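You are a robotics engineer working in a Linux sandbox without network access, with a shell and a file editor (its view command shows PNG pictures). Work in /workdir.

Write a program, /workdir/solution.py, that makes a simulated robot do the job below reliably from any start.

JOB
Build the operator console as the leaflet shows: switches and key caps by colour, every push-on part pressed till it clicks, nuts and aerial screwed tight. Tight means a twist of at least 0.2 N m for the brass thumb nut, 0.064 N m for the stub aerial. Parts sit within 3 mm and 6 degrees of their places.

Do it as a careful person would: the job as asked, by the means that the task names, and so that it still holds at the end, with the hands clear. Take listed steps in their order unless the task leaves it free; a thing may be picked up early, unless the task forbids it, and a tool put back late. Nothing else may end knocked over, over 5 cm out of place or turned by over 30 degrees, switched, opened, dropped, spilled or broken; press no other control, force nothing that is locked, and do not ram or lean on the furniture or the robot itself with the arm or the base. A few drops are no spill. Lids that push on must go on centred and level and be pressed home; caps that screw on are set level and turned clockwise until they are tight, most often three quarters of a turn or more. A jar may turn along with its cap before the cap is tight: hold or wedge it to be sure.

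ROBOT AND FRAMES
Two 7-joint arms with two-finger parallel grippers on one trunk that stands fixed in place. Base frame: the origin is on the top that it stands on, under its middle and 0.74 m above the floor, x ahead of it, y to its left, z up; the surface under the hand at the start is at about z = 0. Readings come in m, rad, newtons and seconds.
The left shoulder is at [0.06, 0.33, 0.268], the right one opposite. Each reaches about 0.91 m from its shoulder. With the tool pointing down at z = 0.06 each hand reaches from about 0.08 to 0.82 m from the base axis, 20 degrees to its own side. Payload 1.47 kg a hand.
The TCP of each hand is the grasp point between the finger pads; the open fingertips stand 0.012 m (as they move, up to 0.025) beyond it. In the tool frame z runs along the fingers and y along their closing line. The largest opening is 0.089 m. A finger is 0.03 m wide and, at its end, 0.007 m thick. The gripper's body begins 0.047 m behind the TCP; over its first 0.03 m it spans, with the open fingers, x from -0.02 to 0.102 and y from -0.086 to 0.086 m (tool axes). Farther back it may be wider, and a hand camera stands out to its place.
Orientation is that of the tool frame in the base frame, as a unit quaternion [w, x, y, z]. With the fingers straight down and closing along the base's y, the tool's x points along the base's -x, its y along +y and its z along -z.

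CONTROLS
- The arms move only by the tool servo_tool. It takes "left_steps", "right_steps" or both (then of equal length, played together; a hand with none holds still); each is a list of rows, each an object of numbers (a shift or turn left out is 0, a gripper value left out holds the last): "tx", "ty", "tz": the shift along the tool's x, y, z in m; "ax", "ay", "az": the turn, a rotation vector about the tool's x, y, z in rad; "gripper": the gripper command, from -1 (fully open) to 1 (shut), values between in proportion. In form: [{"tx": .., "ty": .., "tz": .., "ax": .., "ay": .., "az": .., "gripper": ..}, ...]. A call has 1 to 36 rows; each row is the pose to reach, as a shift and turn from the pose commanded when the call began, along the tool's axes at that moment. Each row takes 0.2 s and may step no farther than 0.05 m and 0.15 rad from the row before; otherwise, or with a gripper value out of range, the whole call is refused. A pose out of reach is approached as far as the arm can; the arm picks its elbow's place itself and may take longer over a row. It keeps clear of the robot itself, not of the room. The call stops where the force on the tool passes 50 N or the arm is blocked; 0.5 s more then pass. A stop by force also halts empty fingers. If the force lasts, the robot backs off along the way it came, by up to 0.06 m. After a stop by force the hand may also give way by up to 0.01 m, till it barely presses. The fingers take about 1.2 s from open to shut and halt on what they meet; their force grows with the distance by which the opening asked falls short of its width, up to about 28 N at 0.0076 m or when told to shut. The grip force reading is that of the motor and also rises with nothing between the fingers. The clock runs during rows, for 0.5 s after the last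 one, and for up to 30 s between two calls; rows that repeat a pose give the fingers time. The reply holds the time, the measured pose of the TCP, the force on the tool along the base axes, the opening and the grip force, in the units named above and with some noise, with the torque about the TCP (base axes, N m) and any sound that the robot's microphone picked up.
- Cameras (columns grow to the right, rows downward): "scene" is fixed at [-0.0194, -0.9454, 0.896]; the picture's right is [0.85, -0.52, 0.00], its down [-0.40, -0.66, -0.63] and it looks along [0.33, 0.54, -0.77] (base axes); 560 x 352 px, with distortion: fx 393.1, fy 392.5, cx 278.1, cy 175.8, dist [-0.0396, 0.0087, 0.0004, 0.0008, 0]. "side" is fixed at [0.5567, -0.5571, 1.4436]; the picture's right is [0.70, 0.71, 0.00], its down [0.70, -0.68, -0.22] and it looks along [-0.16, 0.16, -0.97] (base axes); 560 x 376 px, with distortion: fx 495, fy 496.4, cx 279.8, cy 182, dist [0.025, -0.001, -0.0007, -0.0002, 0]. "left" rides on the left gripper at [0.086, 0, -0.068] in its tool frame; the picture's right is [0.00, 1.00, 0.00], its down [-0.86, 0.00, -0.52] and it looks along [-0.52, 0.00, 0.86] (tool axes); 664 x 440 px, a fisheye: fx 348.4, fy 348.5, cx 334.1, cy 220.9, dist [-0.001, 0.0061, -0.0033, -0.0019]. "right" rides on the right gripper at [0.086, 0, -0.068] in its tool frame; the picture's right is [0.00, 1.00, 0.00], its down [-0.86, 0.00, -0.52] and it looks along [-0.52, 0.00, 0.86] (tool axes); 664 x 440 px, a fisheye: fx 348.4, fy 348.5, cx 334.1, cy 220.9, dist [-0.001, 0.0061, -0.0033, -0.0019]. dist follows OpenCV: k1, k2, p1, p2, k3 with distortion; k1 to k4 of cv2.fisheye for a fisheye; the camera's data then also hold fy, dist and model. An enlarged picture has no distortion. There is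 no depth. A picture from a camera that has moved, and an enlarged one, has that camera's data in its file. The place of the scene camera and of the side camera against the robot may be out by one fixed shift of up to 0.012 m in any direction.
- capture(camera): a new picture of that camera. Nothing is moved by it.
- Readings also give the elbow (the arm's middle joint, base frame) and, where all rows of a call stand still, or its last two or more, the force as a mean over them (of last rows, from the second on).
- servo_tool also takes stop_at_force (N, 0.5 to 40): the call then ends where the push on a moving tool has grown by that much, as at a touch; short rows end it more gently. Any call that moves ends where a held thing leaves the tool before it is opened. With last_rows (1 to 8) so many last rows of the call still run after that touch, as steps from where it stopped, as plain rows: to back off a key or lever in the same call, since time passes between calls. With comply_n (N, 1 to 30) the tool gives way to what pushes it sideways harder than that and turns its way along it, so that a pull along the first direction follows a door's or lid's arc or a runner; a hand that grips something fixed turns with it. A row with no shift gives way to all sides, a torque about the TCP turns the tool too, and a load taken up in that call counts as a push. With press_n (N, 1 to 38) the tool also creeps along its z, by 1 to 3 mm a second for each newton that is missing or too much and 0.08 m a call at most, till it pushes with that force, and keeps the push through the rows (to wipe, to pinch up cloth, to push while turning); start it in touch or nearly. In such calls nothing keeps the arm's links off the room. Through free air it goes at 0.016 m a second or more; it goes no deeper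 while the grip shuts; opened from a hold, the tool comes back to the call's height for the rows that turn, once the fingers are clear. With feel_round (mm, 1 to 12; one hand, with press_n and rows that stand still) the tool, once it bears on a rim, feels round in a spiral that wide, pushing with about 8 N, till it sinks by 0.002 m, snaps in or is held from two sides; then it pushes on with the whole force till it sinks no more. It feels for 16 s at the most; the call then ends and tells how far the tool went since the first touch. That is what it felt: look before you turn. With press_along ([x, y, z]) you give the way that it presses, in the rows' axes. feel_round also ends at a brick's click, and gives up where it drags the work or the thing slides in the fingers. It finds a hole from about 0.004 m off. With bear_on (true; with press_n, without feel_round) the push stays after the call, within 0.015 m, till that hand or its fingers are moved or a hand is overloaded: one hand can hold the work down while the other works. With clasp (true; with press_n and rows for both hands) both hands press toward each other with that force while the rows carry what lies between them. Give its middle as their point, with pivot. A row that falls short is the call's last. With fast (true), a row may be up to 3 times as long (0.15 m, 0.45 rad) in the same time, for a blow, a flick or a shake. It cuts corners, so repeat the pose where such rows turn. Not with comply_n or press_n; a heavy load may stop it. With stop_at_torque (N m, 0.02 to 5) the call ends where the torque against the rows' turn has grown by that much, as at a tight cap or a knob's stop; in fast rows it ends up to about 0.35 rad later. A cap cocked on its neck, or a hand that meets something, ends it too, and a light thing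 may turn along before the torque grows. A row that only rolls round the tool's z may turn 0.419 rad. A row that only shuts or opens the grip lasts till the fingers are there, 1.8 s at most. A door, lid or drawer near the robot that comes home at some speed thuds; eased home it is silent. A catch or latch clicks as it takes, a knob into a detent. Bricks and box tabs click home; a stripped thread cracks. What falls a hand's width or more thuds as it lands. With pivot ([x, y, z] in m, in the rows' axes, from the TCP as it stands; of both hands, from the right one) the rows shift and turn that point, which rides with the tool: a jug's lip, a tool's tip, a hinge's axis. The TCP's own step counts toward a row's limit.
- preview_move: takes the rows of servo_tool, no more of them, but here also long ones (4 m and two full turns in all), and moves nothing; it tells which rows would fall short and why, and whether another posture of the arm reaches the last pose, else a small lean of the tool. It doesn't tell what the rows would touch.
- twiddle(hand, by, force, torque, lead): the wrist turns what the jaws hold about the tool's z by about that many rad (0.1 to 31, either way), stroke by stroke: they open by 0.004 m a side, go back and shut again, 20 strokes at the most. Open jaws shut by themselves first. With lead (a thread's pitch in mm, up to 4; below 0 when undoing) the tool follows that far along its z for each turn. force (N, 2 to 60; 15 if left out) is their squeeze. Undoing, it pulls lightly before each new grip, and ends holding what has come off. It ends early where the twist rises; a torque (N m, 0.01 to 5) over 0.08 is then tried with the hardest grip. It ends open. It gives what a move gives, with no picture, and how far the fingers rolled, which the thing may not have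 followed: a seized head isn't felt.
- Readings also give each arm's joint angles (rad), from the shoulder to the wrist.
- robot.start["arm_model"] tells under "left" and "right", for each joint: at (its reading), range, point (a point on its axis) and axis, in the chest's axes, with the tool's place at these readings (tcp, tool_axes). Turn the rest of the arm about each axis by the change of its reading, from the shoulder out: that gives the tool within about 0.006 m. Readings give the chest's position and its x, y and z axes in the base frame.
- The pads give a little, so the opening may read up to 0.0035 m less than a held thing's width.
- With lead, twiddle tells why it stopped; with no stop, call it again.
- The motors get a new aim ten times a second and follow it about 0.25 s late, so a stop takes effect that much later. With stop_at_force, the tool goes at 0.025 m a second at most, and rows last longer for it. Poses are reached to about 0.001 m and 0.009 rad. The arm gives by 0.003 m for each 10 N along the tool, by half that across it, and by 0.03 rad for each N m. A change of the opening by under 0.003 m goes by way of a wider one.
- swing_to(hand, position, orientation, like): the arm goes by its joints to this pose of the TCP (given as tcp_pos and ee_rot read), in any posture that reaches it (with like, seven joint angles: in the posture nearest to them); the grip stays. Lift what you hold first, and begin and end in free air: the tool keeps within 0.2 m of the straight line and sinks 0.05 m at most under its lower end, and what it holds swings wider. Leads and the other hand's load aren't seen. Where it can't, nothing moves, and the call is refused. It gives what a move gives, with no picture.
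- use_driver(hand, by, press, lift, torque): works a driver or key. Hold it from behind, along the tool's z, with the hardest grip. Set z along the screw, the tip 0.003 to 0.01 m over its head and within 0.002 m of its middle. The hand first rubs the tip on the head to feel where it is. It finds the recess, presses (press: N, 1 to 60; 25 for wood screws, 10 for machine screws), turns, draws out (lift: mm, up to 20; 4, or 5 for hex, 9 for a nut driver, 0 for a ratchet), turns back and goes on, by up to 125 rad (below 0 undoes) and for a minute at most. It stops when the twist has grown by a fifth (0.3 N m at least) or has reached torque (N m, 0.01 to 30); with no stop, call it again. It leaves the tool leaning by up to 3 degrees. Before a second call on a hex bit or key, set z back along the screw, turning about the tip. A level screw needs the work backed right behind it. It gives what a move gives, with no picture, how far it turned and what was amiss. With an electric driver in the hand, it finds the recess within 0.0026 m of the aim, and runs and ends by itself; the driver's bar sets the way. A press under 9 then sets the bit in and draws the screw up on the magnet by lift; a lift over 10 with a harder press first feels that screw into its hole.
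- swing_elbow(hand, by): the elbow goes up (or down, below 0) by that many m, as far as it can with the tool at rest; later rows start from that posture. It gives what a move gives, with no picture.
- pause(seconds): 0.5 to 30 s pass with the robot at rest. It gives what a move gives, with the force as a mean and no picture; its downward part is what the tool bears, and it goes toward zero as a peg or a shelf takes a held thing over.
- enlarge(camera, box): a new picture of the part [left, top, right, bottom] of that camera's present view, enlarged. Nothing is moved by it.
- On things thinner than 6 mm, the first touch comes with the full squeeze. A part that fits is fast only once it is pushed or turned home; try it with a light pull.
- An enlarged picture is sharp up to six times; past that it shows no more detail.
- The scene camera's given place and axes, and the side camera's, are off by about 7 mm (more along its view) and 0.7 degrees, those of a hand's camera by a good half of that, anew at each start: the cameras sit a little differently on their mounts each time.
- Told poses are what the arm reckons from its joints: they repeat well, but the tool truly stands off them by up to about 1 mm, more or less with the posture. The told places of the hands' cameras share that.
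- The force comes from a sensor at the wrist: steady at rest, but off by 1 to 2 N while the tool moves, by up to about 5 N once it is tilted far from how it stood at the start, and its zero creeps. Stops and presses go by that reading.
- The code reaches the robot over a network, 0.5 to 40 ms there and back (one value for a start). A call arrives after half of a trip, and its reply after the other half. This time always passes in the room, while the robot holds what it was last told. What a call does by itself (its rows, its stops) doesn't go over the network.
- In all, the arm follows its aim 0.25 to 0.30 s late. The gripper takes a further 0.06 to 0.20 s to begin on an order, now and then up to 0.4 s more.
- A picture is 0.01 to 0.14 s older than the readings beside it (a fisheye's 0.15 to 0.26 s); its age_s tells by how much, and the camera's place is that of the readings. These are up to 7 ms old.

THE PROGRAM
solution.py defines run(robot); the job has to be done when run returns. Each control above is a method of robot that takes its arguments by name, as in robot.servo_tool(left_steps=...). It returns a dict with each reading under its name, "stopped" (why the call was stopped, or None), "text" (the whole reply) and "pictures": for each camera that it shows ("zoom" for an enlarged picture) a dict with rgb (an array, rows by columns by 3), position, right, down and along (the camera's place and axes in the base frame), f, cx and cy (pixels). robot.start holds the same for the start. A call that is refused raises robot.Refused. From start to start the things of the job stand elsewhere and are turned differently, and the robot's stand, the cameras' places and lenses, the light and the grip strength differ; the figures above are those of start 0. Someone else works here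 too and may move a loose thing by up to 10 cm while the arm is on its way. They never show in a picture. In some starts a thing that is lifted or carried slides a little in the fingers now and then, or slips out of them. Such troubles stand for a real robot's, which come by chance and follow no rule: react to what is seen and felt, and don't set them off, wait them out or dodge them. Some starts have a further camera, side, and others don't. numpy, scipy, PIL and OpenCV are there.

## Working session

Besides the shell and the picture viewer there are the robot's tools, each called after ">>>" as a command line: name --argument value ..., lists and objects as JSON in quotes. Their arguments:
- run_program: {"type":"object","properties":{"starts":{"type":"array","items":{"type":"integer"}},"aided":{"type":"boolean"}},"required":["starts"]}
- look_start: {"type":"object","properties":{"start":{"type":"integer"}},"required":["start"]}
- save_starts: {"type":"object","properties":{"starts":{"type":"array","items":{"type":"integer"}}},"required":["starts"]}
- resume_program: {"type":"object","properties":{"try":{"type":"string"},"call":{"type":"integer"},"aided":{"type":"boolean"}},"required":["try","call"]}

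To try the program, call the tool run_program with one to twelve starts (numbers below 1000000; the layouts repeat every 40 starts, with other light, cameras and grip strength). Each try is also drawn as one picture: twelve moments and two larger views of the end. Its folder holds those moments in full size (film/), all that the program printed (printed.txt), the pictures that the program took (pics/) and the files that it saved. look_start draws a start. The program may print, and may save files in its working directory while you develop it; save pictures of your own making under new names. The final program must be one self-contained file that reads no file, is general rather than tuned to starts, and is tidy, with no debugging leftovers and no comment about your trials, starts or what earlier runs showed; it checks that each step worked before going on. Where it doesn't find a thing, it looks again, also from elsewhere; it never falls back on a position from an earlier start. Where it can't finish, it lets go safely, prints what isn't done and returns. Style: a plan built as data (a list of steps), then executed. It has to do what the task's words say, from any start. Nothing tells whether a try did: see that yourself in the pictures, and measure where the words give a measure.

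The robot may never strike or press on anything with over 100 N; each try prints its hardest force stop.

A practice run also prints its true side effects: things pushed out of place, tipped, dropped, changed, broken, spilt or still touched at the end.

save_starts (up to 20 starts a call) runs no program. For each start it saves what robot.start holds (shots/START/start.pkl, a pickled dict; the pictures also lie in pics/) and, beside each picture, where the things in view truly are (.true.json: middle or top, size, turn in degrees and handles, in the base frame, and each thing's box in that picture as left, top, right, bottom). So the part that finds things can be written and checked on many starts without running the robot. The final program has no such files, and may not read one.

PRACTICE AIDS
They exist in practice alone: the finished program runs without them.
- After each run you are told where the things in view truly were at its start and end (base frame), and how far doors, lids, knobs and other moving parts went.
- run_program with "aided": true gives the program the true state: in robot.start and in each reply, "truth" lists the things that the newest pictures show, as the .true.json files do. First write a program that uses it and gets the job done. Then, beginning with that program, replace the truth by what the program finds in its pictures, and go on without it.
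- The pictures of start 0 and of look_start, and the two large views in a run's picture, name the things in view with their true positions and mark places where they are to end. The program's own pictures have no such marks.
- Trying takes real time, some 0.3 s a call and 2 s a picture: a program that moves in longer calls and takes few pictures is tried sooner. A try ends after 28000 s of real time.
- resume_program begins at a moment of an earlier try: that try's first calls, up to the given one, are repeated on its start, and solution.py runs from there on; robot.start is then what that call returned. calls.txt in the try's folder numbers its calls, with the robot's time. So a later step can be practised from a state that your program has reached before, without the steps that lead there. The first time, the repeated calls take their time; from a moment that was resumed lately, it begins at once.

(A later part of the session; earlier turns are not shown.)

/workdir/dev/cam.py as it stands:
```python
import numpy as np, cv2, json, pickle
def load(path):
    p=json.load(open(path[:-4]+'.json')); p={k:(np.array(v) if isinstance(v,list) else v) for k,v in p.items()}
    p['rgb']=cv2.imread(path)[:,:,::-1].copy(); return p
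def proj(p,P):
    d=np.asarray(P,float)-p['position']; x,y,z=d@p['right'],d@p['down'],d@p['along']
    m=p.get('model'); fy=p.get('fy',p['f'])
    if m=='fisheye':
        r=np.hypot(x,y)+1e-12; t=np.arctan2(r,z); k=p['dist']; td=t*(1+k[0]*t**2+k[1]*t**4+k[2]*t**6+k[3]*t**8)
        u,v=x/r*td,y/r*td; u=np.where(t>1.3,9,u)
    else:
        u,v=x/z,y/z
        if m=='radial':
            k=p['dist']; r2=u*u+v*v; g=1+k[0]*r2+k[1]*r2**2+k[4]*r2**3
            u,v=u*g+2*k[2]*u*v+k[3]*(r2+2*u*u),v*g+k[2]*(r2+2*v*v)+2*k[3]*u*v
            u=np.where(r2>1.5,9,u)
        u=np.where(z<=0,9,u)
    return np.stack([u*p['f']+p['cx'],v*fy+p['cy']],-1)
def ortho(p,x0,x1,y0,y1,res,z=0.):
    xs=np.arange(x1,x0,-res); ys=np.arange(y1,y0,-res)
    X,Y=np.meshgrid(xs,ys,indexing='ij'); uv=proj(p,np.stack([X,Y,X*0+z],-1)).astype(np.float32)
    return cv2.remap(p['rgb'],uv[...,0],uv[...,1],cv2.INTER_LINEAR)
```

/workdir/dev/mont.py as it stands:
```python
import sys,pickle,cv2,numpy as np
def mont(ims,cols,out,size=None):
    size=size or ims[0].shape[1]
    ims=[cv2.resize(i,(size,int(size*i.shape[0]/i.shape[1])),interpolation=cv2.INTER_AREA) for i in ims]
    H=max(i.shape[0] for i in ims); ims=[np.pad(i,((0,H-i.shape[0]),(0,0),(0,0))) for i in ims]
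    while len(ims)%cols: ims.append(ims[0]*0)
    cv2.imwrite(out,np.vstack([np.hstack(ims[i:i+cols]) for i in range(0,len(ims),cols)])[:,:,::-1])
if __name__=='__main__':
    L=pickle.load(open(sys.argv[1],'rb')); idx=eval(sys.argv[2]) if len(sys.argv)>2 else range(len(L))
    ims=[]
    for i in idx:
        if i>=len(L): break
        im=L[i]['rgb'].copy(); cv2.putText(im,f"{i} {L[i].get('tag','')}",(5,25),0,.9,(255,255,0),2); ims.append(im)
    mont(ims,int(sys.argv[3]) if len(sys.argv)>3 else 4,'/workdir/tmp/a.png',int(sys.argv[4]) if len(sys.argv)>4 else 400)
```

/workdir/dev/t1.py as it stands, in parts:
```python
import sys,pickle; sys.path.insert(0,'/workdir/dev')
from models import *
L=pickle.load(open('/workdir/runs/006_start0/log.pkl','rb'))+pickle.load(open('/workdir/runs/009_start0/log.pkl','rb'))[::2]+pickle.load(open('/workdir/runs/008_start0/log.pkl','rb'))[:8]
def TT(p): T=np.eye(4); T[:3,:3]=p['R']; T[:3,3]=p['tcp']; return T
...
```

View /workdir/tmp/a.png

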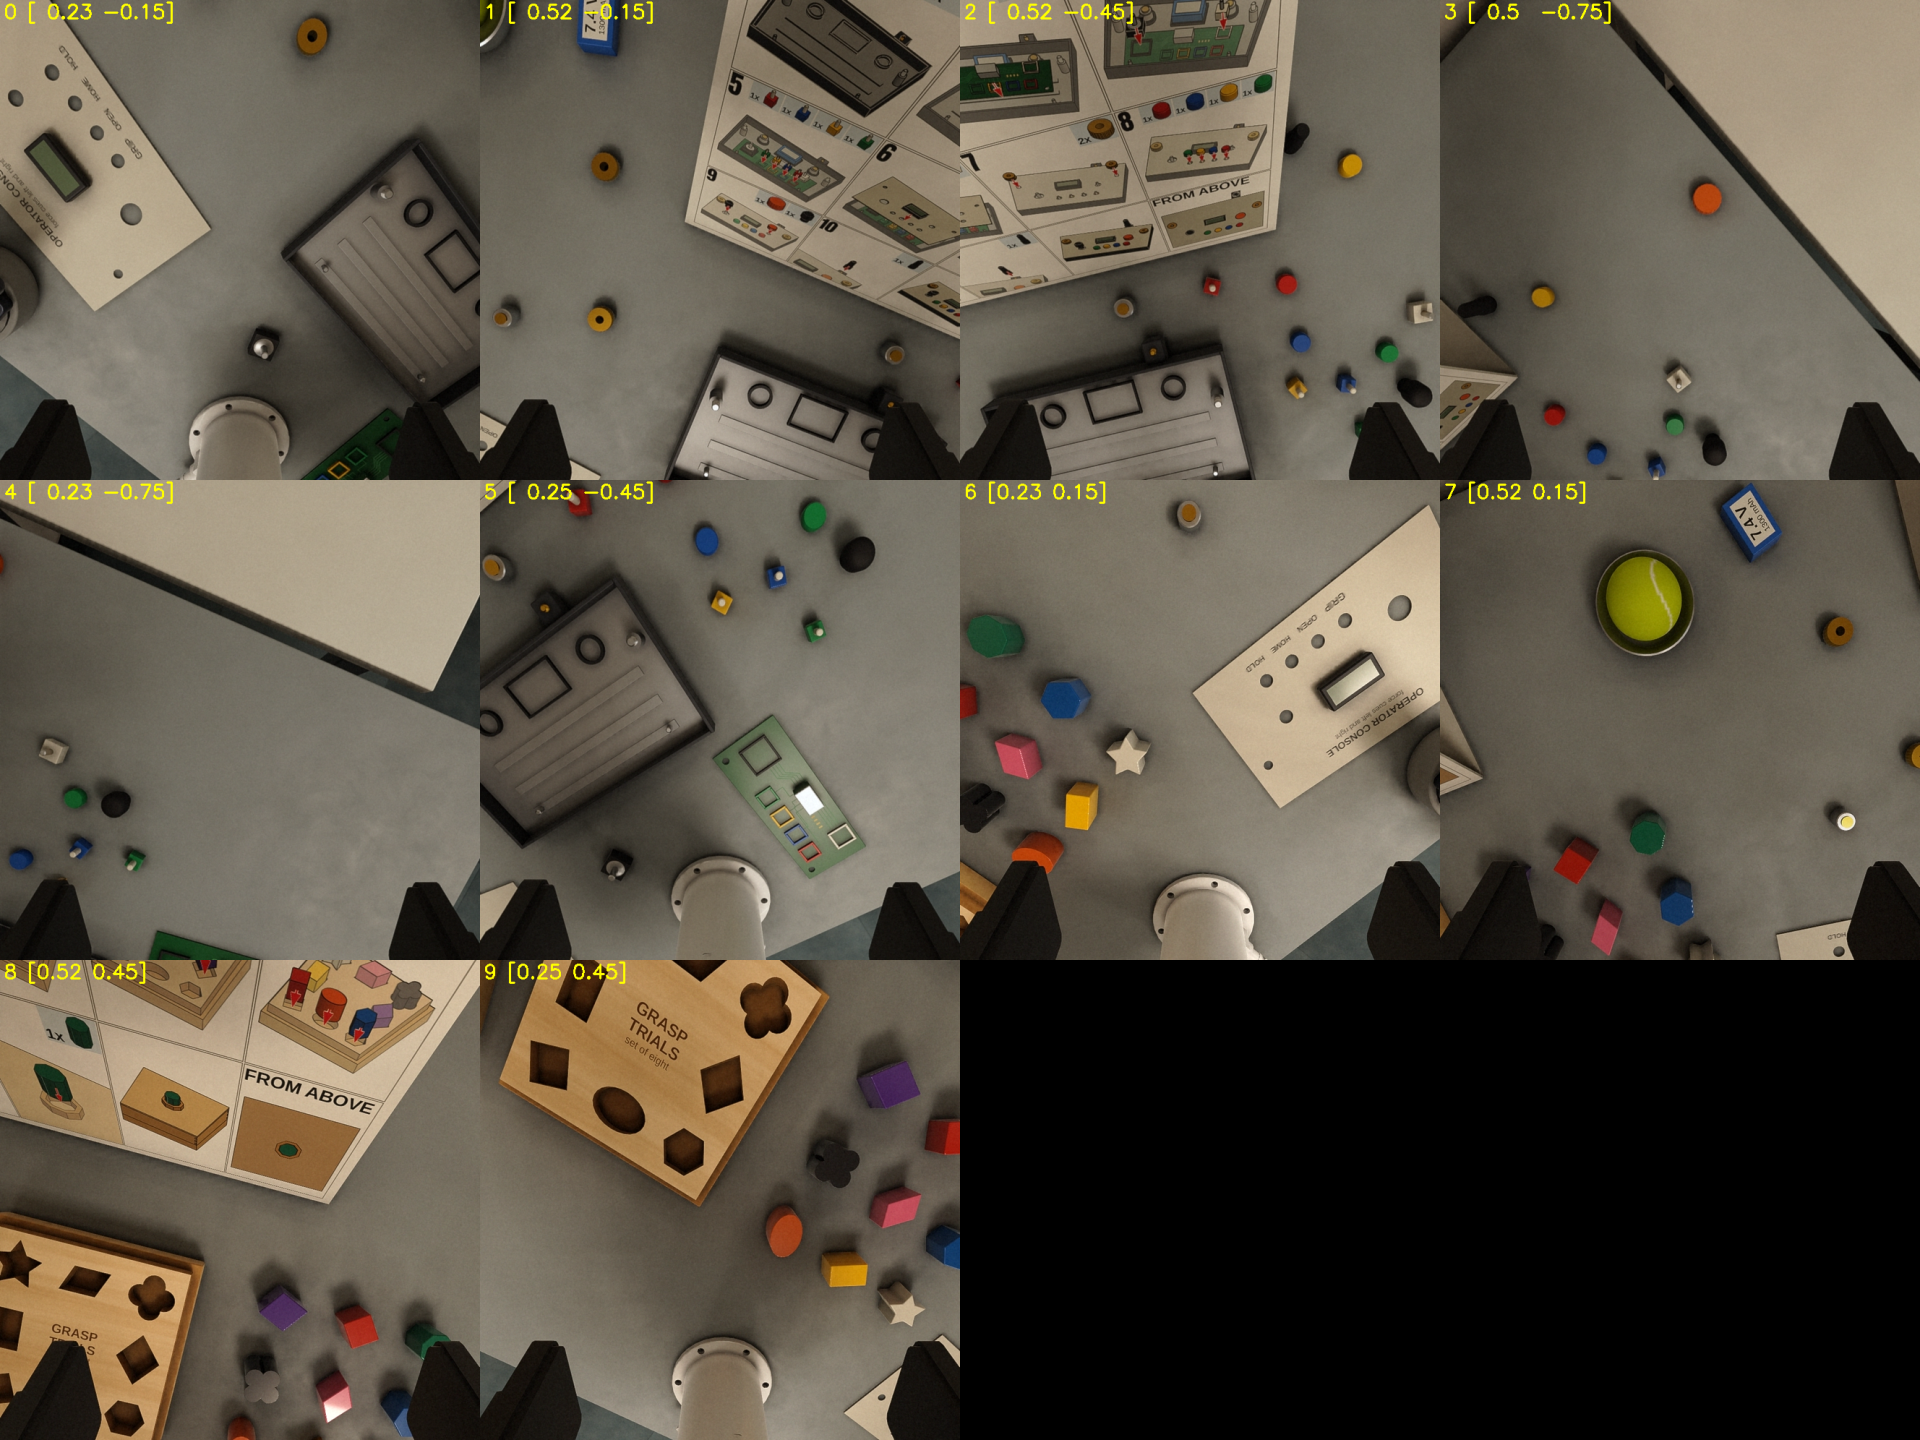

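```bash
cd /workdir; cat > dev/mosaic.py <<'E'
import sys,pickle; sys.path.insert(0,'/workdir/dev')
import numpy as np, cv2
from cam import *
def mosaic(L,res=.002):
    xs=np.arange(.80,-.02,-res); ys=np.arange(.70,-1.0,-res); X,Y=np.meshgrid(xs,ys,indexing='ij'); P=np.stack([X,Y,X*0],-1)
    out=np.zeros(X.shape+(3,),np.uint8); best=np.full(X.shape,9.); cnt=np.zeros(X.shape)
    for p in L:
        uv=proj(p,P).astype(np.float32); ok=(uv>10).all(-1)&(uv<654).all(-1)&~((uv[...,1]>540)&(np.abs(uv[...,0]-332)>190))
        d=np.hypot(X-p['position'][0],Y-p['position'][1]); u=ok&(d<best); best[u]=d[u]; cnt+=ok
        out[u]=cv2.remap(cv2.GaussianBlur(p['rgb'],(0,0),1),uv[...,0],uv[...,1],cv2.INTER_LINEAR)[u]
    return out,cnt
if __name__=='__main__':
    from mont import mont
    ims=[]
    for f in sys.argv[1:]:
        im,c=mosaic(pickle.load(open(f+'/log.pkl','rb'))[:12]); cv2.putText(im,f[-7:],(5,20),0,.7,(255,255,0),2); ims.append(im)
    mont(ims,2,'/workdir/tmp/a.png')
E
python3 dev/mosaic.py runs/010_start*
```

```text
(no output)
```

View /workdir/tmp/a.png

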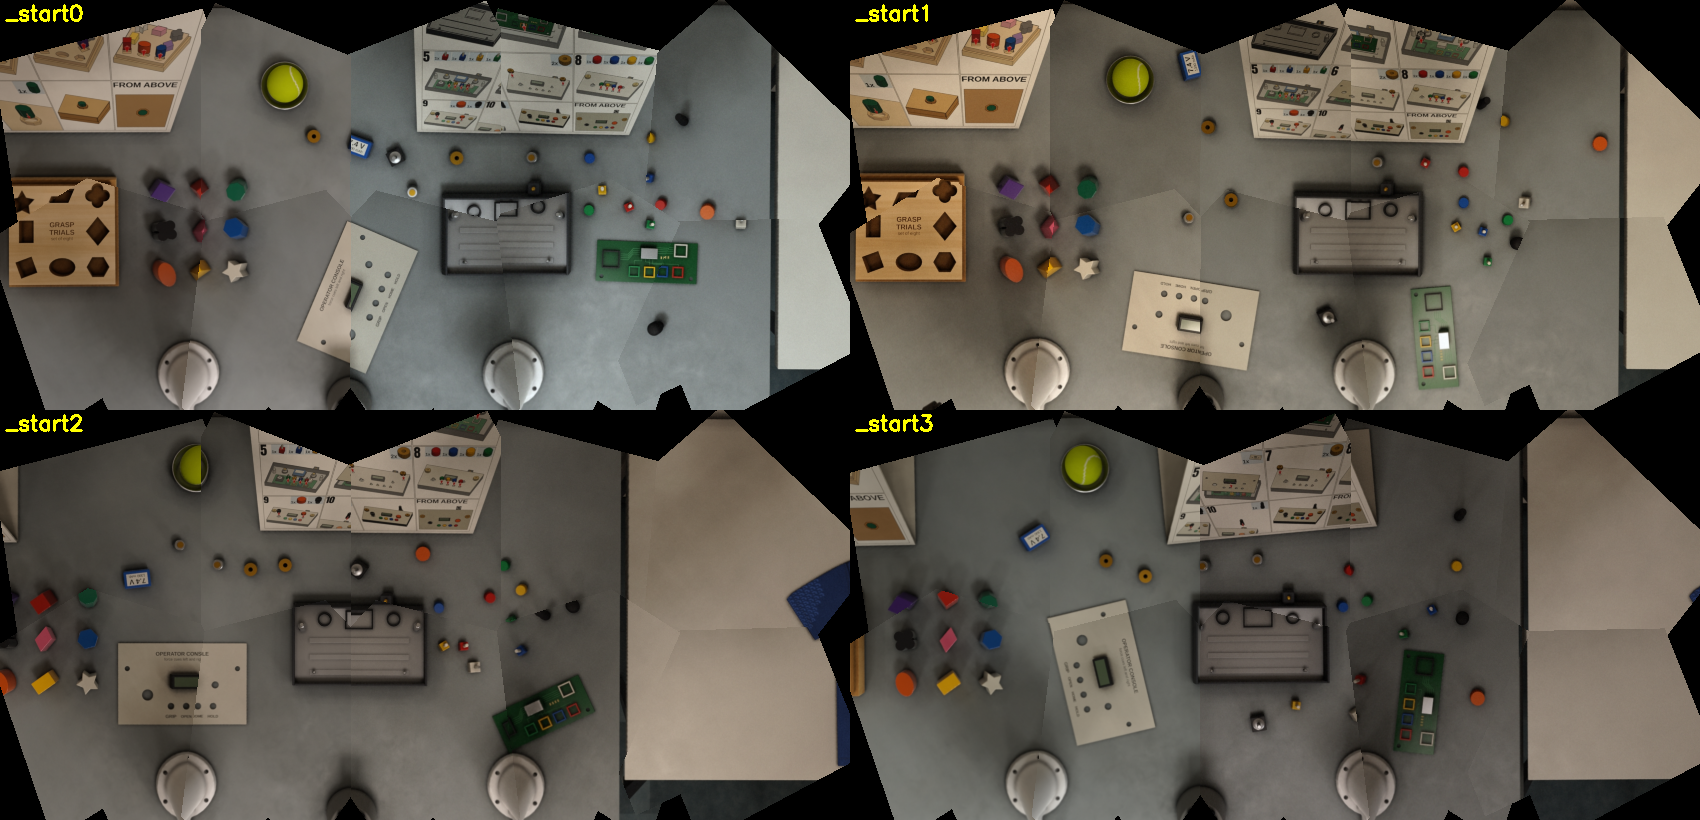

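>>> run_program --starts '[34,8,35,17,9,26,18,12,10,16]'

```text
start 34: the program ran to its end; ended at 29 s after 25 calls; force stops 0; side effects: none; picture: runs/011_start34/film.png
truly, at the start (base frame, m): battery pack middle [0.42, -0.136, 0.01], turned -45.0 degrees; circuit board middle [0.282, -0.667, 0.009], turned -93.0 degrees; face plate middle [0.155, -0.159, 0.009], turned 176.0 degrees; rumble motor middle [0.493, -0.277, 0.011], turned -25.0 degrees; brass thumb nut middle [0.489, -0.149, 0.008], turned 166.0 degrees; rumble motor middle [0.492, -0.447, 0.011], turned -151.0 degrees; brass thumb nut middle [0.362, -0.202, 0.008], turned 150.0 degrees; joystick module middle [0.54, -0.011, 0.018], turned 155.0 degrees; joystick grip middle [0.542, -0.606, 0.019], turned 111.0 degrees; encoder module middle [0.68, -0.599, 0.017], turned 67.0 degrees; speed knob middle [0.392, -0.694, 0.008], turned 110.0 degrees; green key switch middle [0.358, -0.776, 0.016], turned -118.0 degrees; green key cap middle [0.486, -0.714, 0.007], turned 153.0 degrees; yellow key switch middle [0.391, -0.598, 0.016], turned -134.0 degrees; yellow key cap middle [0.573, -0.753, 0.007], turned 120.0 degrees; blue key switch middle [0.409, -0.886, 0.016], turned 29.0 degrees
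truly, at the end (base frame, m): battery pack middle [0.42, -0.136, 0.01], turned -45.0 degrees; circuit board middle [0.282, -0.667, 0.009], turned -93.0 degrees; face plate middle [0.155, -0.159, 0.009], turned 176.0 degrees; rumble motor middle [0.493, -0.277, 0.011], turned -25.0 degrees; brass thumb nut middle [0.489, -0.149, 0.008], turned 166.0 degrees; rumble motor middle [0.492, -0.447, 0.011], turned -151.0 degrees; brass thumb nut middle [0.362, -0.202, 0.008], turned 150.0 degrees; joystick module middle [0.54, -0.011, 0.018], turned 155.0 degrees; joystick grip middle [0.542, -0.606, 0.019], turned 111.0 degrees; encoder module middle [0.68, -0.599, 0.017], turned 67.0 degrees; speed knob middle [0.392, -0.694, 0.008], turned 110.0 degrees; green key switch middle [0.358, -0.776, 0.016], turned -118.0 degrees; green key cap middle [0.486, -0.714, 0.007], turned 153.0 degrees; yellow key switch middle [0.391, -0.598, 0.016], turned -134.0 degrees; yellow key cap middle [0.573, -0.753, 0.007], turned 120.0 degrees; blue key switch middle [0.409, -0.886, 0.016], turned 29.0 degrees

start 8: the program ran to its end; ended at 29 s after 24 calls; force stops 0; side effects: none; picture: runs/011_start8/film.png
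truly, at the start (base frame, m): battery pack middle [0.397, -0.144, 0.01], turned -20.0 degrees; circuit board middle [0.107, -0.637, 0.009], turned -137.0 degrees; face plate middle [0.159, -0.164, 0.009], turned 172.0 degrees; rumble motor middle [0.352, 0.024, 0.011], turned -5.0 degrees; brass thumb nut middle [0.492, -0.046, 0.008], turned -171.0 degrees; rumble motor middle [0.404, 0.019, 0.011], turned -118.0 degrees; brass thumb nut middle [0.467, -0.105, 0.008], turned -58.0 degrees; joystick module middle [0.45, -0.242, 0.018], turned -44.0 degrees; joystick grip middle [0.485, -0.674, 0.019], turned -81.0 degrees; encoder module middle [0.563, -0.738, 0.017], turned 6.0 degrees; speed knob middle [0.255, -0.644, 0.008], turned -73.0 degrees; green key switch middle [0.511, -0.714, 0.016], turned 33.0 degrees; green key cap middle [0.505, -0.557, 0.007], turned -124.0 degrees; yellow key switch middle [0.288, -0.582, 0.016], turned -75.0 degrees; yellow key cap middle [0.434, -0.839, 0.007], turned 66.0 degrees; blue key switch middle [0.407, -0.8, 0.016], turned -137.0 degrees
truly, at the end (base frame, m): battery pack middle [0.397, -0.144, 0.01], turned -20.0 degrees; circuit board middle [0.107, -0.637, 0.009], turned -137.0 degrees; face plate middle [0.159, -0.164, 0.009], turned 172.0 degrees; rumble motor middle [0.352, 0.024, 0.011], turned -5.0 degrees; brass thumb nut middle [0.492, -0.046, 0.008], turned -171.0 degrees; rumble motor middle [0.404, 0.019, 0.011], turned -118.0 degrees; brass thumb nut middle [0.467, -0.105, 0.008], turned -58.0 degrees; joystick module middle [0.45, -0.242, 0.018], turned -44.0 degrees; joystick grip middle [0.485, -0.674, 0.019], turned -81.0 degrees; encoder module middle [0.563, -0.738, 0.017], turned 6.0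 degrees; speed knob middle [0.255, -0.644, 0.008], turned -73.0 degrees; green key switch middle [0.511, -0.714, 0.016], turned 33.0 degrees; green key cap middle [0.505, -0.557, 0.007], turned -124.0 degrees; yellow key switch middle [0.288, -0.582, 0.016], turned -75.0 degrees; yellow key cap middle [0.434, -0.839, 0.007], turned 66.0 degrees; blue key switch middle [0.407, -0.8, 0.016], turned -137.0 degrees

start 35: the program ran to its end; ended at 30 s after 25 calls; force stops 0; side effects: none; picture: runs/011_start35/film.png
truly, at the start (base frame, m): battery pack middle [0.649, -0.144, 0.01], turned 179.0 degrees; circuit board middle [0.095, -0.525, 0.009], turned 132.0 degrees; face plate middle [0.258, -0.106, 0.009], turned -112.0 degrees; rumble motor middle [0.59, -0.152, 0.011], turned 31.0 degrees; brass thumb nut middle [0.424, -0.085, 0.008], turned -57.0 degrees; rumble motor middle [0.479, -0.415, 0.011], turned 144.0 degrees; brass thumb nut middle [0.444, -0.227, 0.008], turned -151.0 degrees; joystick module middle [0.505, -0.271, 0.018], turned 83.0 degrees; joystick grip middle [0.595, -0.732, 0.019], turned 125.0 degrees; encoder module middle [0.325, -0.574, 0.017], turned 97.0 degrees; speed knob middle [0.486, -0.507, 0.008], turned -87.0 degrees; green key switch middle [0.366, -0.693, 0.016], turned 72.0 degrees; green key cap middle [0.479, -0.656, 0.007], turned -75.0 degrees; yellow key switch middle [0.279, -0.638, 0.016], turned -11.0 degrees; yellow key cap middle [0.315, -0.745, 0.007], turned -145.0 degrees; blue key switch middle [0.41, -0.813, 0.016], turned -87.0 degrees
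truly, at the end (base frame, m): battery pack middle [0.649, -0.144, 0.01], turned 179.0 degrees; circuit board middle [0.095, -0.525, 0.009], turned 132.0 degrees; face plate middle [0.258, -0.106, 0.009], turned -112.0 degrees; rumble motor middle [0.59, -0.152, 0.011], turned 31.0 degrees; brass thumb nut middle [0.424, -0.085, 0.008], turned -57.0 degrees; rumble motor middle [0.479, -0.415, 0.011], turned 144.0 degrees; brass thumb nut middle [0.444, -0.227, 0.008], turned -151.0 degrees; joystick module middle [0.505, -0.271, 0.018], turned 83.0 degrees; joystick grip middle [0.595, -0.732, 0.019], turned 125.0 degrees; encoder module middle [0.325, -0.574, 0.017], turned 97.0 degrees; speed knob middle [0.486, -0.507, 0.008], turned -87.0 degrees; green key switch middle [0.366, -0.693, 0.016], turned 72.0 degrees; green key cap middle [0.479, -0.656, 0.007], turned -75.0 degrees; yellow key switch middle [0.279, -0.638, 0.016], turned -11.0 degrees; yellow key cap middle [0.315, -0.745, 0.007], turned -145.0 degrees; blue key switch middle [0.41, -0.813, 0.016], turned -87.0 degrees

start 17: the program ran to its end; ended at 31 s after 25 calls; force stops 0; side effects: none; picture: runs/011_start17/film.png
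truly, at the start (base frame, m): battery pack middle [0.363, 0.562, 0.01], turned 161.0 degrees; circuit board middle [0.155, -0.153, 0.009], turned 19.0 degrees; face plate middle [0.336, 0.348, 0.009], turned 176.0 degrees; rumble motor middle [0.663, 0.314, 0.011], turned -121.0 degrees; brass thumb nut middle [0.556, 0.447, 0.008], turned -133.0 degrees; rumble motor middle [0.507, 0.278, 0.011], turned 142.0 degrees; brass thumb nut middle [0.552, 0.283, 0.008], turned -87.0 degrees; joystick module middle [0.476, 0.202, 0.018], turned -168.0 degrees; joystick grip middle [0.466, -0.292, 0.019], turned -169.0 degrees; encoder module middle [0.326, -0.258, 0.017], turned -160.0 degrees; speed knob middle [0.507, -0.373, 0.008], turned -78.0 degrees; green key switch middle [0.483, -0.136, 0.016], turned 145.0 degrees; green key cap middle [0.478, -0.088, 0.007], turned 110.0 degrees; yellow key switch middle [0.483, -0.015, 0.016], turned -110.0 degrees; yellow key cap middle [0.298, -0.169, 0.007], turned -91.0 degrees; blue key switch middle [0.321, -0.333, 0.016], turned 143.0 degrees
truly, at the end (base frame, m): battery pack middle [0.363, 0.562, 0.01], turned 161.0 degrees; circuit board middle [0.155, -0.153, 0.009], turned 19.0 degrees; face plate middle [0.336, 0.348, 0.009], turned 176.0 degrees; rumble motor middle [0.663, 0.314, 0.011], turned -121.0 degrees; brass thumb nut middle [0.556, 0.447, 0.008], turned -133.0 degrees; rumble motor middle [0.507, 0.278, 0.011], turned 142.0 degrees; brass thumb nut middle [0.552, 0.283, 0.008], turned -87.0 degrees; joystick module middle [0.476, 0.202, 0.018], turned -168.0 degrees; joystick grip middle [0.466, -0.292, 0.019], turned -169.0 degrees; encoder module middle [0.326, -0.258, 0.017], turned -160.0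 degrees; speed knob middle [0.507, -0.373, 0.008], turned -78.0 degrees; green key switch middle [0.483, -0.136, 0.016], turned 145.0 degrees; green key cap middle [0.478, -0.088, 0.007], turned 110.0 degrees; yellow key switch middle [0.483, -0.015, 0.016], turned -110.0 degrees; yellow key cap middle [0.298, -0.169, 0.007], turned -91.0 degrees; blue key switch middle [0.321, -0.333, 0.016], turned 143.0 degrees

start 9: the program ran to its end; ended at 30 s after 25 calls; force stops 0; side effects: none; picture: runs/011_start9/film.png
truly, at the start (base frame, m): battery pack middle [0.448, 0.428, 0.01], turned -112.0 degrees; circuit board middle [0.109, -0.116, 0.009], turned -91.0 degrees; face plate middle [0.116, 0.506, 0.009], turned 6.0 degrees; rumble motor middle [0.429, 0.186, 0.011], turned 155.0 degrees; brass thumb nut middle [0.383, 0.363, 0.008], turned 59.0 degrees; rumble motor middle [0.385, 0.557, 0.011], turned 154.0 degrees; brass thumb nut middle [0.449, 0.252, 0.008], turned 150.0 degrees; joystick module middle [0.422, 0.034, 0.018], turned -82.0 degrees; joystick grip middle [0.212, -0.054, 0.019], turned -167.0 degrees; encoder module middle [0.203, -0.222, 0.017], turned -2.0 degrees; speed knob middle [0.367, -0.2, 0.008], turned 165.0 degrees; green key switch middle [0.44, -0.141, 0.016], turned -128.0 degrees; green key cap middle [0.289, -0.155, 0.007], turned -80.0 degrees; yellow key switch middle [0.275, -0.075, 0.016], turned -70.0 degrees; yellow key cap middle [0.485, -0.144, 0.007], turned -102.0 degrees; blue key switch middle [0.362, -0.295, 0.016], turned -75.0 degrees
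truly, at the end (base frame, m): battery pack middle [0.448, 0.428, 0.01], turned -112.0 degrees; circuit board middle [0.109, -0.116, 0.009], turned -91.0 degrees; face plate middle [0.116, 0.506, 0.009], turned 6.0 degrees; rumble motor middle [0.429, 0.186, 0.011], turned 155.0 degrees; brass thumb nut middle [0.383, 0.363, 0.008], turned 59.0 degrees; rumble motor middle [0.385, 0.557, 0.011], turned 154.0 degrees; brass thumb nut middle [0.449, 0.252, 0.008], turned 150.0 degrees; joystick module middle [0.422, 0.034, 0.018], turned -82.0 degrees; joystick grip middle [0.212, -0.054, 0.019], turned -167.0 degrees; encoder module middle [0.203, -0.222, 0.017], turned -2.0 degrees; speed knob middle [0.367, -0.2, 0.008], turned 165.0 degrees; green key switch middle [0.44, -0.141, 0.016], turned -128.0 degrees; green key cap middle [0.289, -0.155, 0.007], turned -80.0 degrees; yellow key switch middle [0.275, -0.075, 0.016], turned -70.0 degrees; yellow key cap middle [0.485, -0.144, 0.007], turned -102.0 degrees; blue key switch middle [0.362, -0.295, 0.016], turned -75.0 degrees

start 26: the program ran to its end; ended at 30 s after 25 calls; force stops 0; side effects: none; picture: runs/011_start26/film.png
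truly, at the start (base frame, m): battery pack middle [0.48, 0.546, 0.01], turned -68.0 degrees; circuit board middle [0.185, -0.18, 0.009], turned -151.0 degrees; face plate middle [0.241, 0.374, 0.009], turned -83.0 degrees; rumble motor middle [0.49, 0.346, 0.011], turned 131.0 degrees; brass thumb nut middle [0.45, 0.271, 0.008], turned -46.0 degrees; rumble motor middle [0.509, 0.13, 0.011], turned 70.0 degrees; brass thumb nut middle [0.527, 0.221, 0.008], turned -26.0 degrees; joystick module middle [0.545, 0.312, 0.018], turned 67.0 degrees; joystick grip middle [0.452, -0.081, 0.019], turned 71.0 degrees; encoder module middle [0.221, -0.307, 0.017], turned -131.0 degrees; speed knob middle [0.663, -0.193, 0.008], turned -61.0 degrees; green key switch middle [0.484, -0.131, 0.016], turned -57.0 degrees; green key cap middle [0.491, -0.169, 0.007], turned -80.0 degrees; yellow key switch middle [0.492, -0.08, 0.016], turned -105.0 degrees; yellow key cap middle [0.419, -0.263, 0.007], turned -145.0 degrees; blue key switch middle [0.36, -0.181, 0.016], turned -170.0 degrees
truly, at the end (base frame, m): battery pack middle [0.48, 0.546, 0.01], turned -68.0 degrees; circuit board middle [0.185, -0.18, 0.009], turned -151.0 degrees; face plate middle [0.241, 0.374, 0.009], turned -83.0 degrees; rumble motor middle [0.49, 0.346, 0.011], turned 131.0 degrees; brass thumb nut middle [0.45, 0.271, 0.008], turned -46.0 degrees; rumble motor middle [0.509, 0.13, 0.011], turned 70.0 degrees; brass thumb nut middle [0.527, 0.221, 0.008], turned -26.0 degrees; joystick module middle [0.545, 0.312, 0.018], turned 67.0 degrees; joystick grip middle [0.452, -0.081, 0.019], turned 71.0 degrees; encoder module middle [0.221, -0.307, 0.017], turned -131.0 degrees; speed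 knob middle [0.663, -0.193, 0.008], turned -61.0 degrees; green key switch middle [0.484, -0.131, 0.016], turned -57.0 degrees; green key cap middle [0.491, -0.169, 0.007], turned -80.0 degrees; yellow key switch middle [0.492, -0.08, 0.016], turned -105.0 degrees; yellow key cap middle [0.419, -0.263, 0.007], turned -145.0 degrees; blue key switch middle [0.36, -0.181, 0.016], turned -170.0 degrees

start 18: the program ran to its end; ended at 30 s after 25 calls; force stops 0; side effects: none; picture: runs/011_start18/film.png
truly, at the start (base frame, m): battery pack middle [0.353, 0.375, 0.01], turned 131.0 degrees; circuit board middle [0.169, -0.182, 0.009], turned 104.0 degrees; face plate middle [0.113, 0.511, 0.009], turned -175.0 degrees; rumble motor middle [0.47, 0.311, 0.011], turned -101.0 degrees; brass thumb nut middle [0.509, 0.436, 0.008], turned 167.0 degrees; rumble motor middle [0.431, 0.161, 0.011], turned 88.0 degrees; brass thumb nut middle [0.441, 0.226, 0.008], turned -52.0 degrees; joystick module middle [0.427, 0.332, 0.018], turned 86.0 degrees; joystick grip middle [0.56, -0.164, 0.019], turned 134.0 degrees; encoder module middle [0.158, -0.02, 0.017], turned -21.0 degrees; speed knob middle [0.498, -0.137, 0.008], turned 127.0 degrees; green key switch middle [0.28, -0.133, 0.016], turned -128.0 degrees; green key cap middle [0.468, -0.076, 0.007], turned 135.0 degrees; yellow key switch middle [0.301, -0.064, 0.016], turned 48.0 degrees; yellow key cap middle [0.422, -0.218, 0.007], turned -29.0 degrees; blue key switch middle [0.34, -0.189, 0.016], turned 43.0 degrees
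truly, at the end (base frame, m): battery pack middle [0.353, 0.375, 0.01], turned 131.0 degrees; circuit board middle [0.169, -0.182, 0.009], turned 104.0 degrees; face plate middle [0.113, 0.511, 0.009], turned -175.0 degrees; rumble motor middle [0.47, 0.311, 0.011], turned -101.0 degrees; brass thumb nut middle [0.509, 0.436, 0.008], turned 167.0 degrees; rumble motor middle [0.431, 0.161, 0.011], turned 88.0 degrees; brass thumb nut middle [0.441, 0.226, 0.008], turned -52.0 degrees; joystick module middle [0.427, 0.332, 0.018], turned 86.0 degrees; joystick grip middle [0.56, -0.164, 0.019], turned 134.0 degrees; encoder module middle [0.158, -0.02, 0.017], turned -21.0 degrees; speed knob middle [0.498, -0.137, 0.008], turned 127.0 degrees; green key switch middle [0.28, -0.133, 0.016], turned -128.0 degrees; green key cap middle [0.468, -0.076, 0.007], turned 135.0 degrees; yellow key switch middle [0.301, -0.064, 0.016], turned 48.0 degrees; yellow key cap middle [0.422, -0.218, 0.007], turned -29.0 degrees; blue key switch middle [0.34, -0.189, 0.016], turned 43.0 degrees

start 12: the program ran to its end; ended at 29 s after 25 calls; force stops 0; side effects: none; picture: runs/011_start12/film.png
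truly, at the start (base frame, m): battery pack middle [0.429, 0.027, 0.01], turned 76.0 degrees; circuit board middle [0.172, -0.546, 0.009], turned -147.0 degrees; face plate middle [0.232, 0.08, 0.009], turned 71.0 degrees; rumble motor middle [0.516, -0.173, 0.011], turned -125.0 degrees; brass thumb nut middle [0.49, 0.119, 0.008], turned 90.0 degrees; rumble motor middle [0.497, -0.292, 0.011], turned 85.0 degrees; brass thumb nut middle [0.677, 0.012, 0.008], turned 48.0 degrees; joystick module middle [0.556, 0.039, 0.018], turned 64.0 degrees; joystick grip middle [0.437, -0.5, 0.019], turned -17.0 degrees; encoder module middle [0.5, -0.523, 0.017], turned -141.0 degrees; speed knob middle [0.478, -0.643, 0.008], turned -140.0 degrees; green key switch middle [0.472, -0.368, 0.016], turned 176.0 degrees; green key cap middle [0.356, -0.503, 0.007], turned -117.0 degrees; yellow key switch middle [0.351, -0.39, 0.016], turned 154.0 degrees; yellow key cap middle [0.454, -0.563, 0.007], turned -127.0 degrees; blue key switch middle [0.348, -0.606, 0.016], turned -125.0 degrees
truly, at the end (base frame, m): battery pack middle [0.429, 0.027, 0.01], turned 76.0 degrees; circuit board middle [0.172, -0.546, 0.009], turned -147.0 degrees; face plate middle [0.232, 0.08, 0.009], turned 71.0 degrees; rumble motor middle [0.516, -0.173, 0.011], turned -125.0 degrees; brass thumb nut middle [0.49, 0.119, 0.008], turned 90.0 degrees; rumble motor middle [0.497, -0.292, 0.011], turned 85.0 degrees; brass thumb nut middle [0.677, 0.012, 0.008], turned 48.0 degrees; joystick module middle [0.556, 0.039, 0.018], turned 64.0 degrees; joystick grip middle [0.437, -0.5, 0.019], turned -17.0 degrees; encoder module middle [0.5, -0.523, 0.017], turned -141.0 degrees; speed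 knob middle [0.478, -0.643, 0.008], turned -140.0 degrees; green key switch middle [0.472, -0.368, 0.016], turned 176.0 degrees; green key cap middle [0.356, -0.503, 0.007], turned -117.0 degrees; yellow key switch middle [0.351, -0.39, 0.016], turned 154.0 degrees; yellow key cap middle [0.454, -0.563, 0.007], turned -127.0 degrees; blue key switch middle [0.348, -0.606, 0.016], turned -125.0 degrees

start 10: the program ran to its end; ended at 27 s after 24 calls; force stops 0; side effects: none; picture: runs/011_start10/film.png
truly, at the start (base frame, m): battery pack middle [0.673, 0.043, 0.01], turned 151.0 degrees; circuit board middle [0.109, -0.546, 0.009], turned 57.0 degrees; face plate middle [0.253, 0.119, 0.009], turned -107.0 degrees; rumble motor middle [0.408, 0.145, 0.011], turned -153.0 degrees; brass thumb nut middle [0.559, 0.19, 0.008], turned 94.0 degrees; rumble motor middle [0.532, 0.035, 0.011], turned -133.0 degrees; brass thumb nut middle [0.555, 0.092, 0.008], turned 21.0 degrees; joystick module middle [0.48, 0.08, 0.018], turned -90.0 degrees; joystick grip middle [0.499, -0.511, 0.019], turned -83.0 degrees; encoder module middle [0.358, -0.674, 0.017], turned 93.0 degrees; speed knob middle [0.474, -0.612, 0.008], turned 10.0 degrees; green key switch middle [0.238, -0.523, 0.016], turned -78.0 degrees; green key cap middle [0.343, -0.379, 0.007], turned -90.0 degrees; yellow key switch middle [0.222, -0.345, 0.016], turned -35.0 degrees; yellow key cap middle [0.275, -0.593, 0.007], turned 67.0 degrees; blue key switch middle [0.406, -0.662, 0.016], turned -167.0 degrees
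truly, at the end (base frame, m): battery pack middle [0.673, 0.043, 0.01], turned 151.0 degrees; circuit board middle [0.109, -0.546, 0.009], turned 57.0 degrees; face plate middle [0.253, 0.119, 0.009], turned -107.0 degrees; rumble motor middle [0.408, 0.145, 0.011], turned -153.0 degrees; brass thumb nut middle [0.559, 0.19, 0.008], turned 94.0 degrees; rumble motor middle [0.532, 0.035, 0.011], turned -133.0 degrees; brass thumb nut middle [0.555, 0.092, 0.008], turned 21.0 degrees; joystick module middle [0.48, 0.08, 0.018], turned -90.0 degrees; joystick grip middle [0.499, -0.511, 0.019], turned -83.0 degrees; encoder module middle [0.358, -0.674, 0.017], turned 93.0 degrees; speed knob middle [0.474, -0.612, 0.008], turned 10.0 degrees; green key switch middle [0.238, -0.523, 0.016], turned -78.0 degrees; green key cap middle [0.343, -0.379, 0.007], turned -90.0 degrees; yellow key switch middle [0.222, -0.345, 0.016], turned -35.0 degrees; yellow key cap middle [0.275, -0.593, 0.007], turned 67.0 degrees; blue key switch middle [0.406, -0.662, 0.016], turned -167.0 degrees

start 16: the program ran to its end; ended at 30 s after 25 calls; force stops 0; side effects: none; picture: runs/011_start16/film.png
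truly, at the start (base frame, m): battery pack middle [0.618, 0.419, 0.01], turned -158.0 degrees; circuit board middle [0.135, -0.146, 0.009], turned -83.0 degrees; face plate middle [0.231, 0.475, 0.009], turned -173.0 degrees; rumble motor middle [0.361, 0.316, 0.011], turned 119.0 degrees; brass thumb nut middle [0.419, 0.42, 0.008], turned 102.0 degrees; rumble motor middle [0.49, 0.185, 0.011], turned -50.0 degrees; brass thumb nut middle [0.564, 0.337, 0.008], turned 57.0 degrees; joystick module middle [0.265, 0.285, 0.018], turned -77.0 degrees; joystick grip middle [0.485, -0.114, 0.019], turned -158.0 degrees; encoder module middle [0.24, -0.322, 0.017], turned -142.0 degrees; speed knob middle [0.479, 0.109, 0.008], turned -50.0 degrees; green key switch middle [0.329, -0.084, 0.016], turned -118.0 degrees; green key cap middle [0.509, -0.066, 0.007], turned -61.0 degrees; yellow key switch middle [0.312, -0.12, 0.016], turned -126.0 degrees; yellow key cap middle [0.295, -0.262, 0.007], turned 25.0 degrees; blue key switch middle [0.326, -0.208, 0.016], turned -2.0 degrees
truly, at the end (base frame, m): battery pack middle [0.618, 0.419, 0.01], turned -158.0 degrees; circuit board middle [0.135, -0.146, 0.009], turned -83.0 degrees; face plate middle [0.231, 0.475, 0.009], turned -173.0 degrees; rumble motor middle [0.361, 0.316, 0.011], turned 119.0 degrees; brass thumb nut middle [0.419, 0.42, 0.008], turned 102.0 degrees; rumble motor middle [0.49, 0.185, 0.011], turned -50.0 degrees; brass thumb nut middle [0.564, 0.337, 0.008], turned 57.0 degrees; joystick module middle [0.265, 0.285, 0.018], turned -77.0 degrees; joystick grip middle [0.485, -0.114, 0.019], turned -158.0 degrees; encoder module middle [0.24, -0.322, 0.017], turned -142.0 degrees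; speed knob middle [0.479, 0.109, 0.008], turned -50.0 degrees; green key switch middle [0.329, -0.084, 0.016], turned -118.0 degrees; green key cap middle [0.509, -0.066, 0.007], turned -61.0 degrees; yellow key switch middle [0.312, -0.12, 0.016], turned -126.0 degrees; yellow key cap middle [0.295, -0.262, 0.007], turned 25.0 degrees; blue key switch middle [0.326, -0.208, 0.016], turned -2.0 degrees
```

```bash
cd /workdir; df -h . | tail -1; python3 dev/mosaic.py runs/011_start{34,8,35,17,9,26,18,16}
```

```text
/dev/vda        252G  2.2G   79G   3% /
```

View /workdir/tmp/a.png

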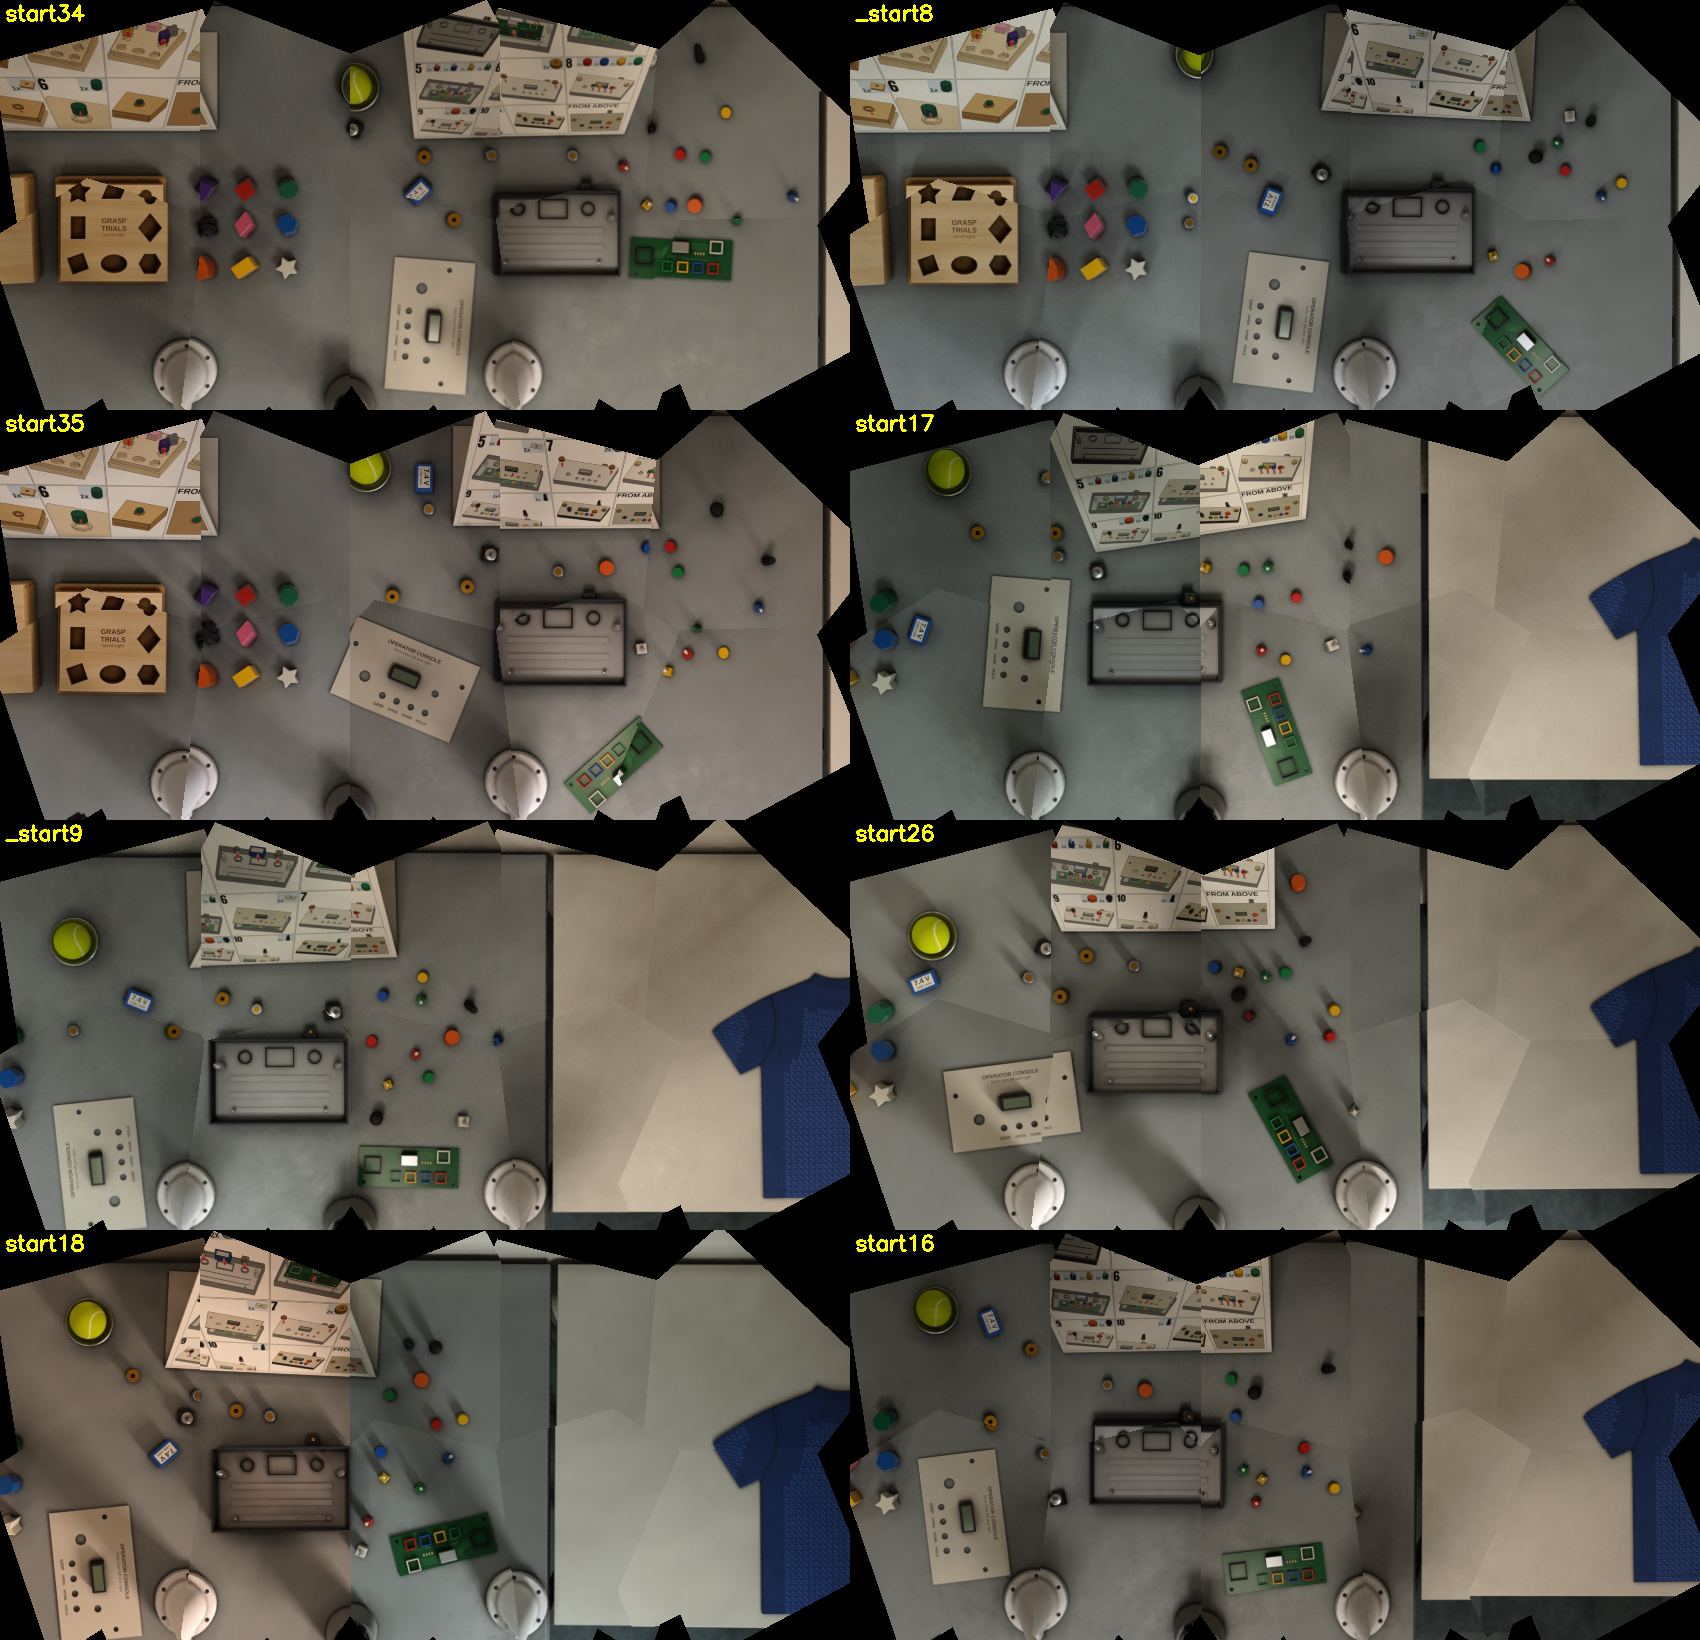

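```bash
cd /workdir; python3 - <<'E'
import sys,pickle; sys.path.insert(0,'dev')
from mont import mont
import cv2
ims=[]
for s,i in (('011_start34',2),('011_start34',3),('011_start18',1),('011_start18',2),('011_start18',7),('011_start18',8)):
    p=pickle.load(open(f'runs/{s}/log.pkl','rb'))[i]; im=p['rgb'].copy(); cv2.putText(im,f'{s} {i}',(5,25),0,.8,(255,255,0),2); ims.append(im); print(p['position'],p['f'],p['cx'],p['cy'])
mont(ims,3,'tmp/a.png',600)
E
python3 -c "
import cv2
a=cv2.imread('/workdir/shots/3/pics/000_scene.png'); b=cv2.imread('/workdir/shots/34/pics/000_scene.png'); print(a.shape,b.shape)"; ls runs/011_start34 runs/011_start34/film
```

```text
[ 0.5216 -0.4496  0.42  ] 556.2 332.1 440.4
[ 0.4953 -0.7438  0.4201] 556.2 332.1 440.4
[ 0.5213 -0.1489  0.4195] 556.2 332.1 440.4
[ 0.5202 -0.4499  0.4197] 556.2 332.1 440.4
[0.5206 0.1514 0.4203] 556.2 332.1 440.4
[0.5208 0.4491 0.4201] 556.2 332.1 440.4
(352, 560, 3) (352, 560, 3)
runs/011_start34:
calls.txt
film
film.png
log.pkl
pics
printed.txt
solution.py

runs/011_start34/film:
00_0s.png
01_0s.png
02_6s.png
03_6s.png
04_13s.png
05_13s.png
06_19s.png
07_19s.png
08_26s.png
09_26s.png
10_29s.png
11_29s.png
```

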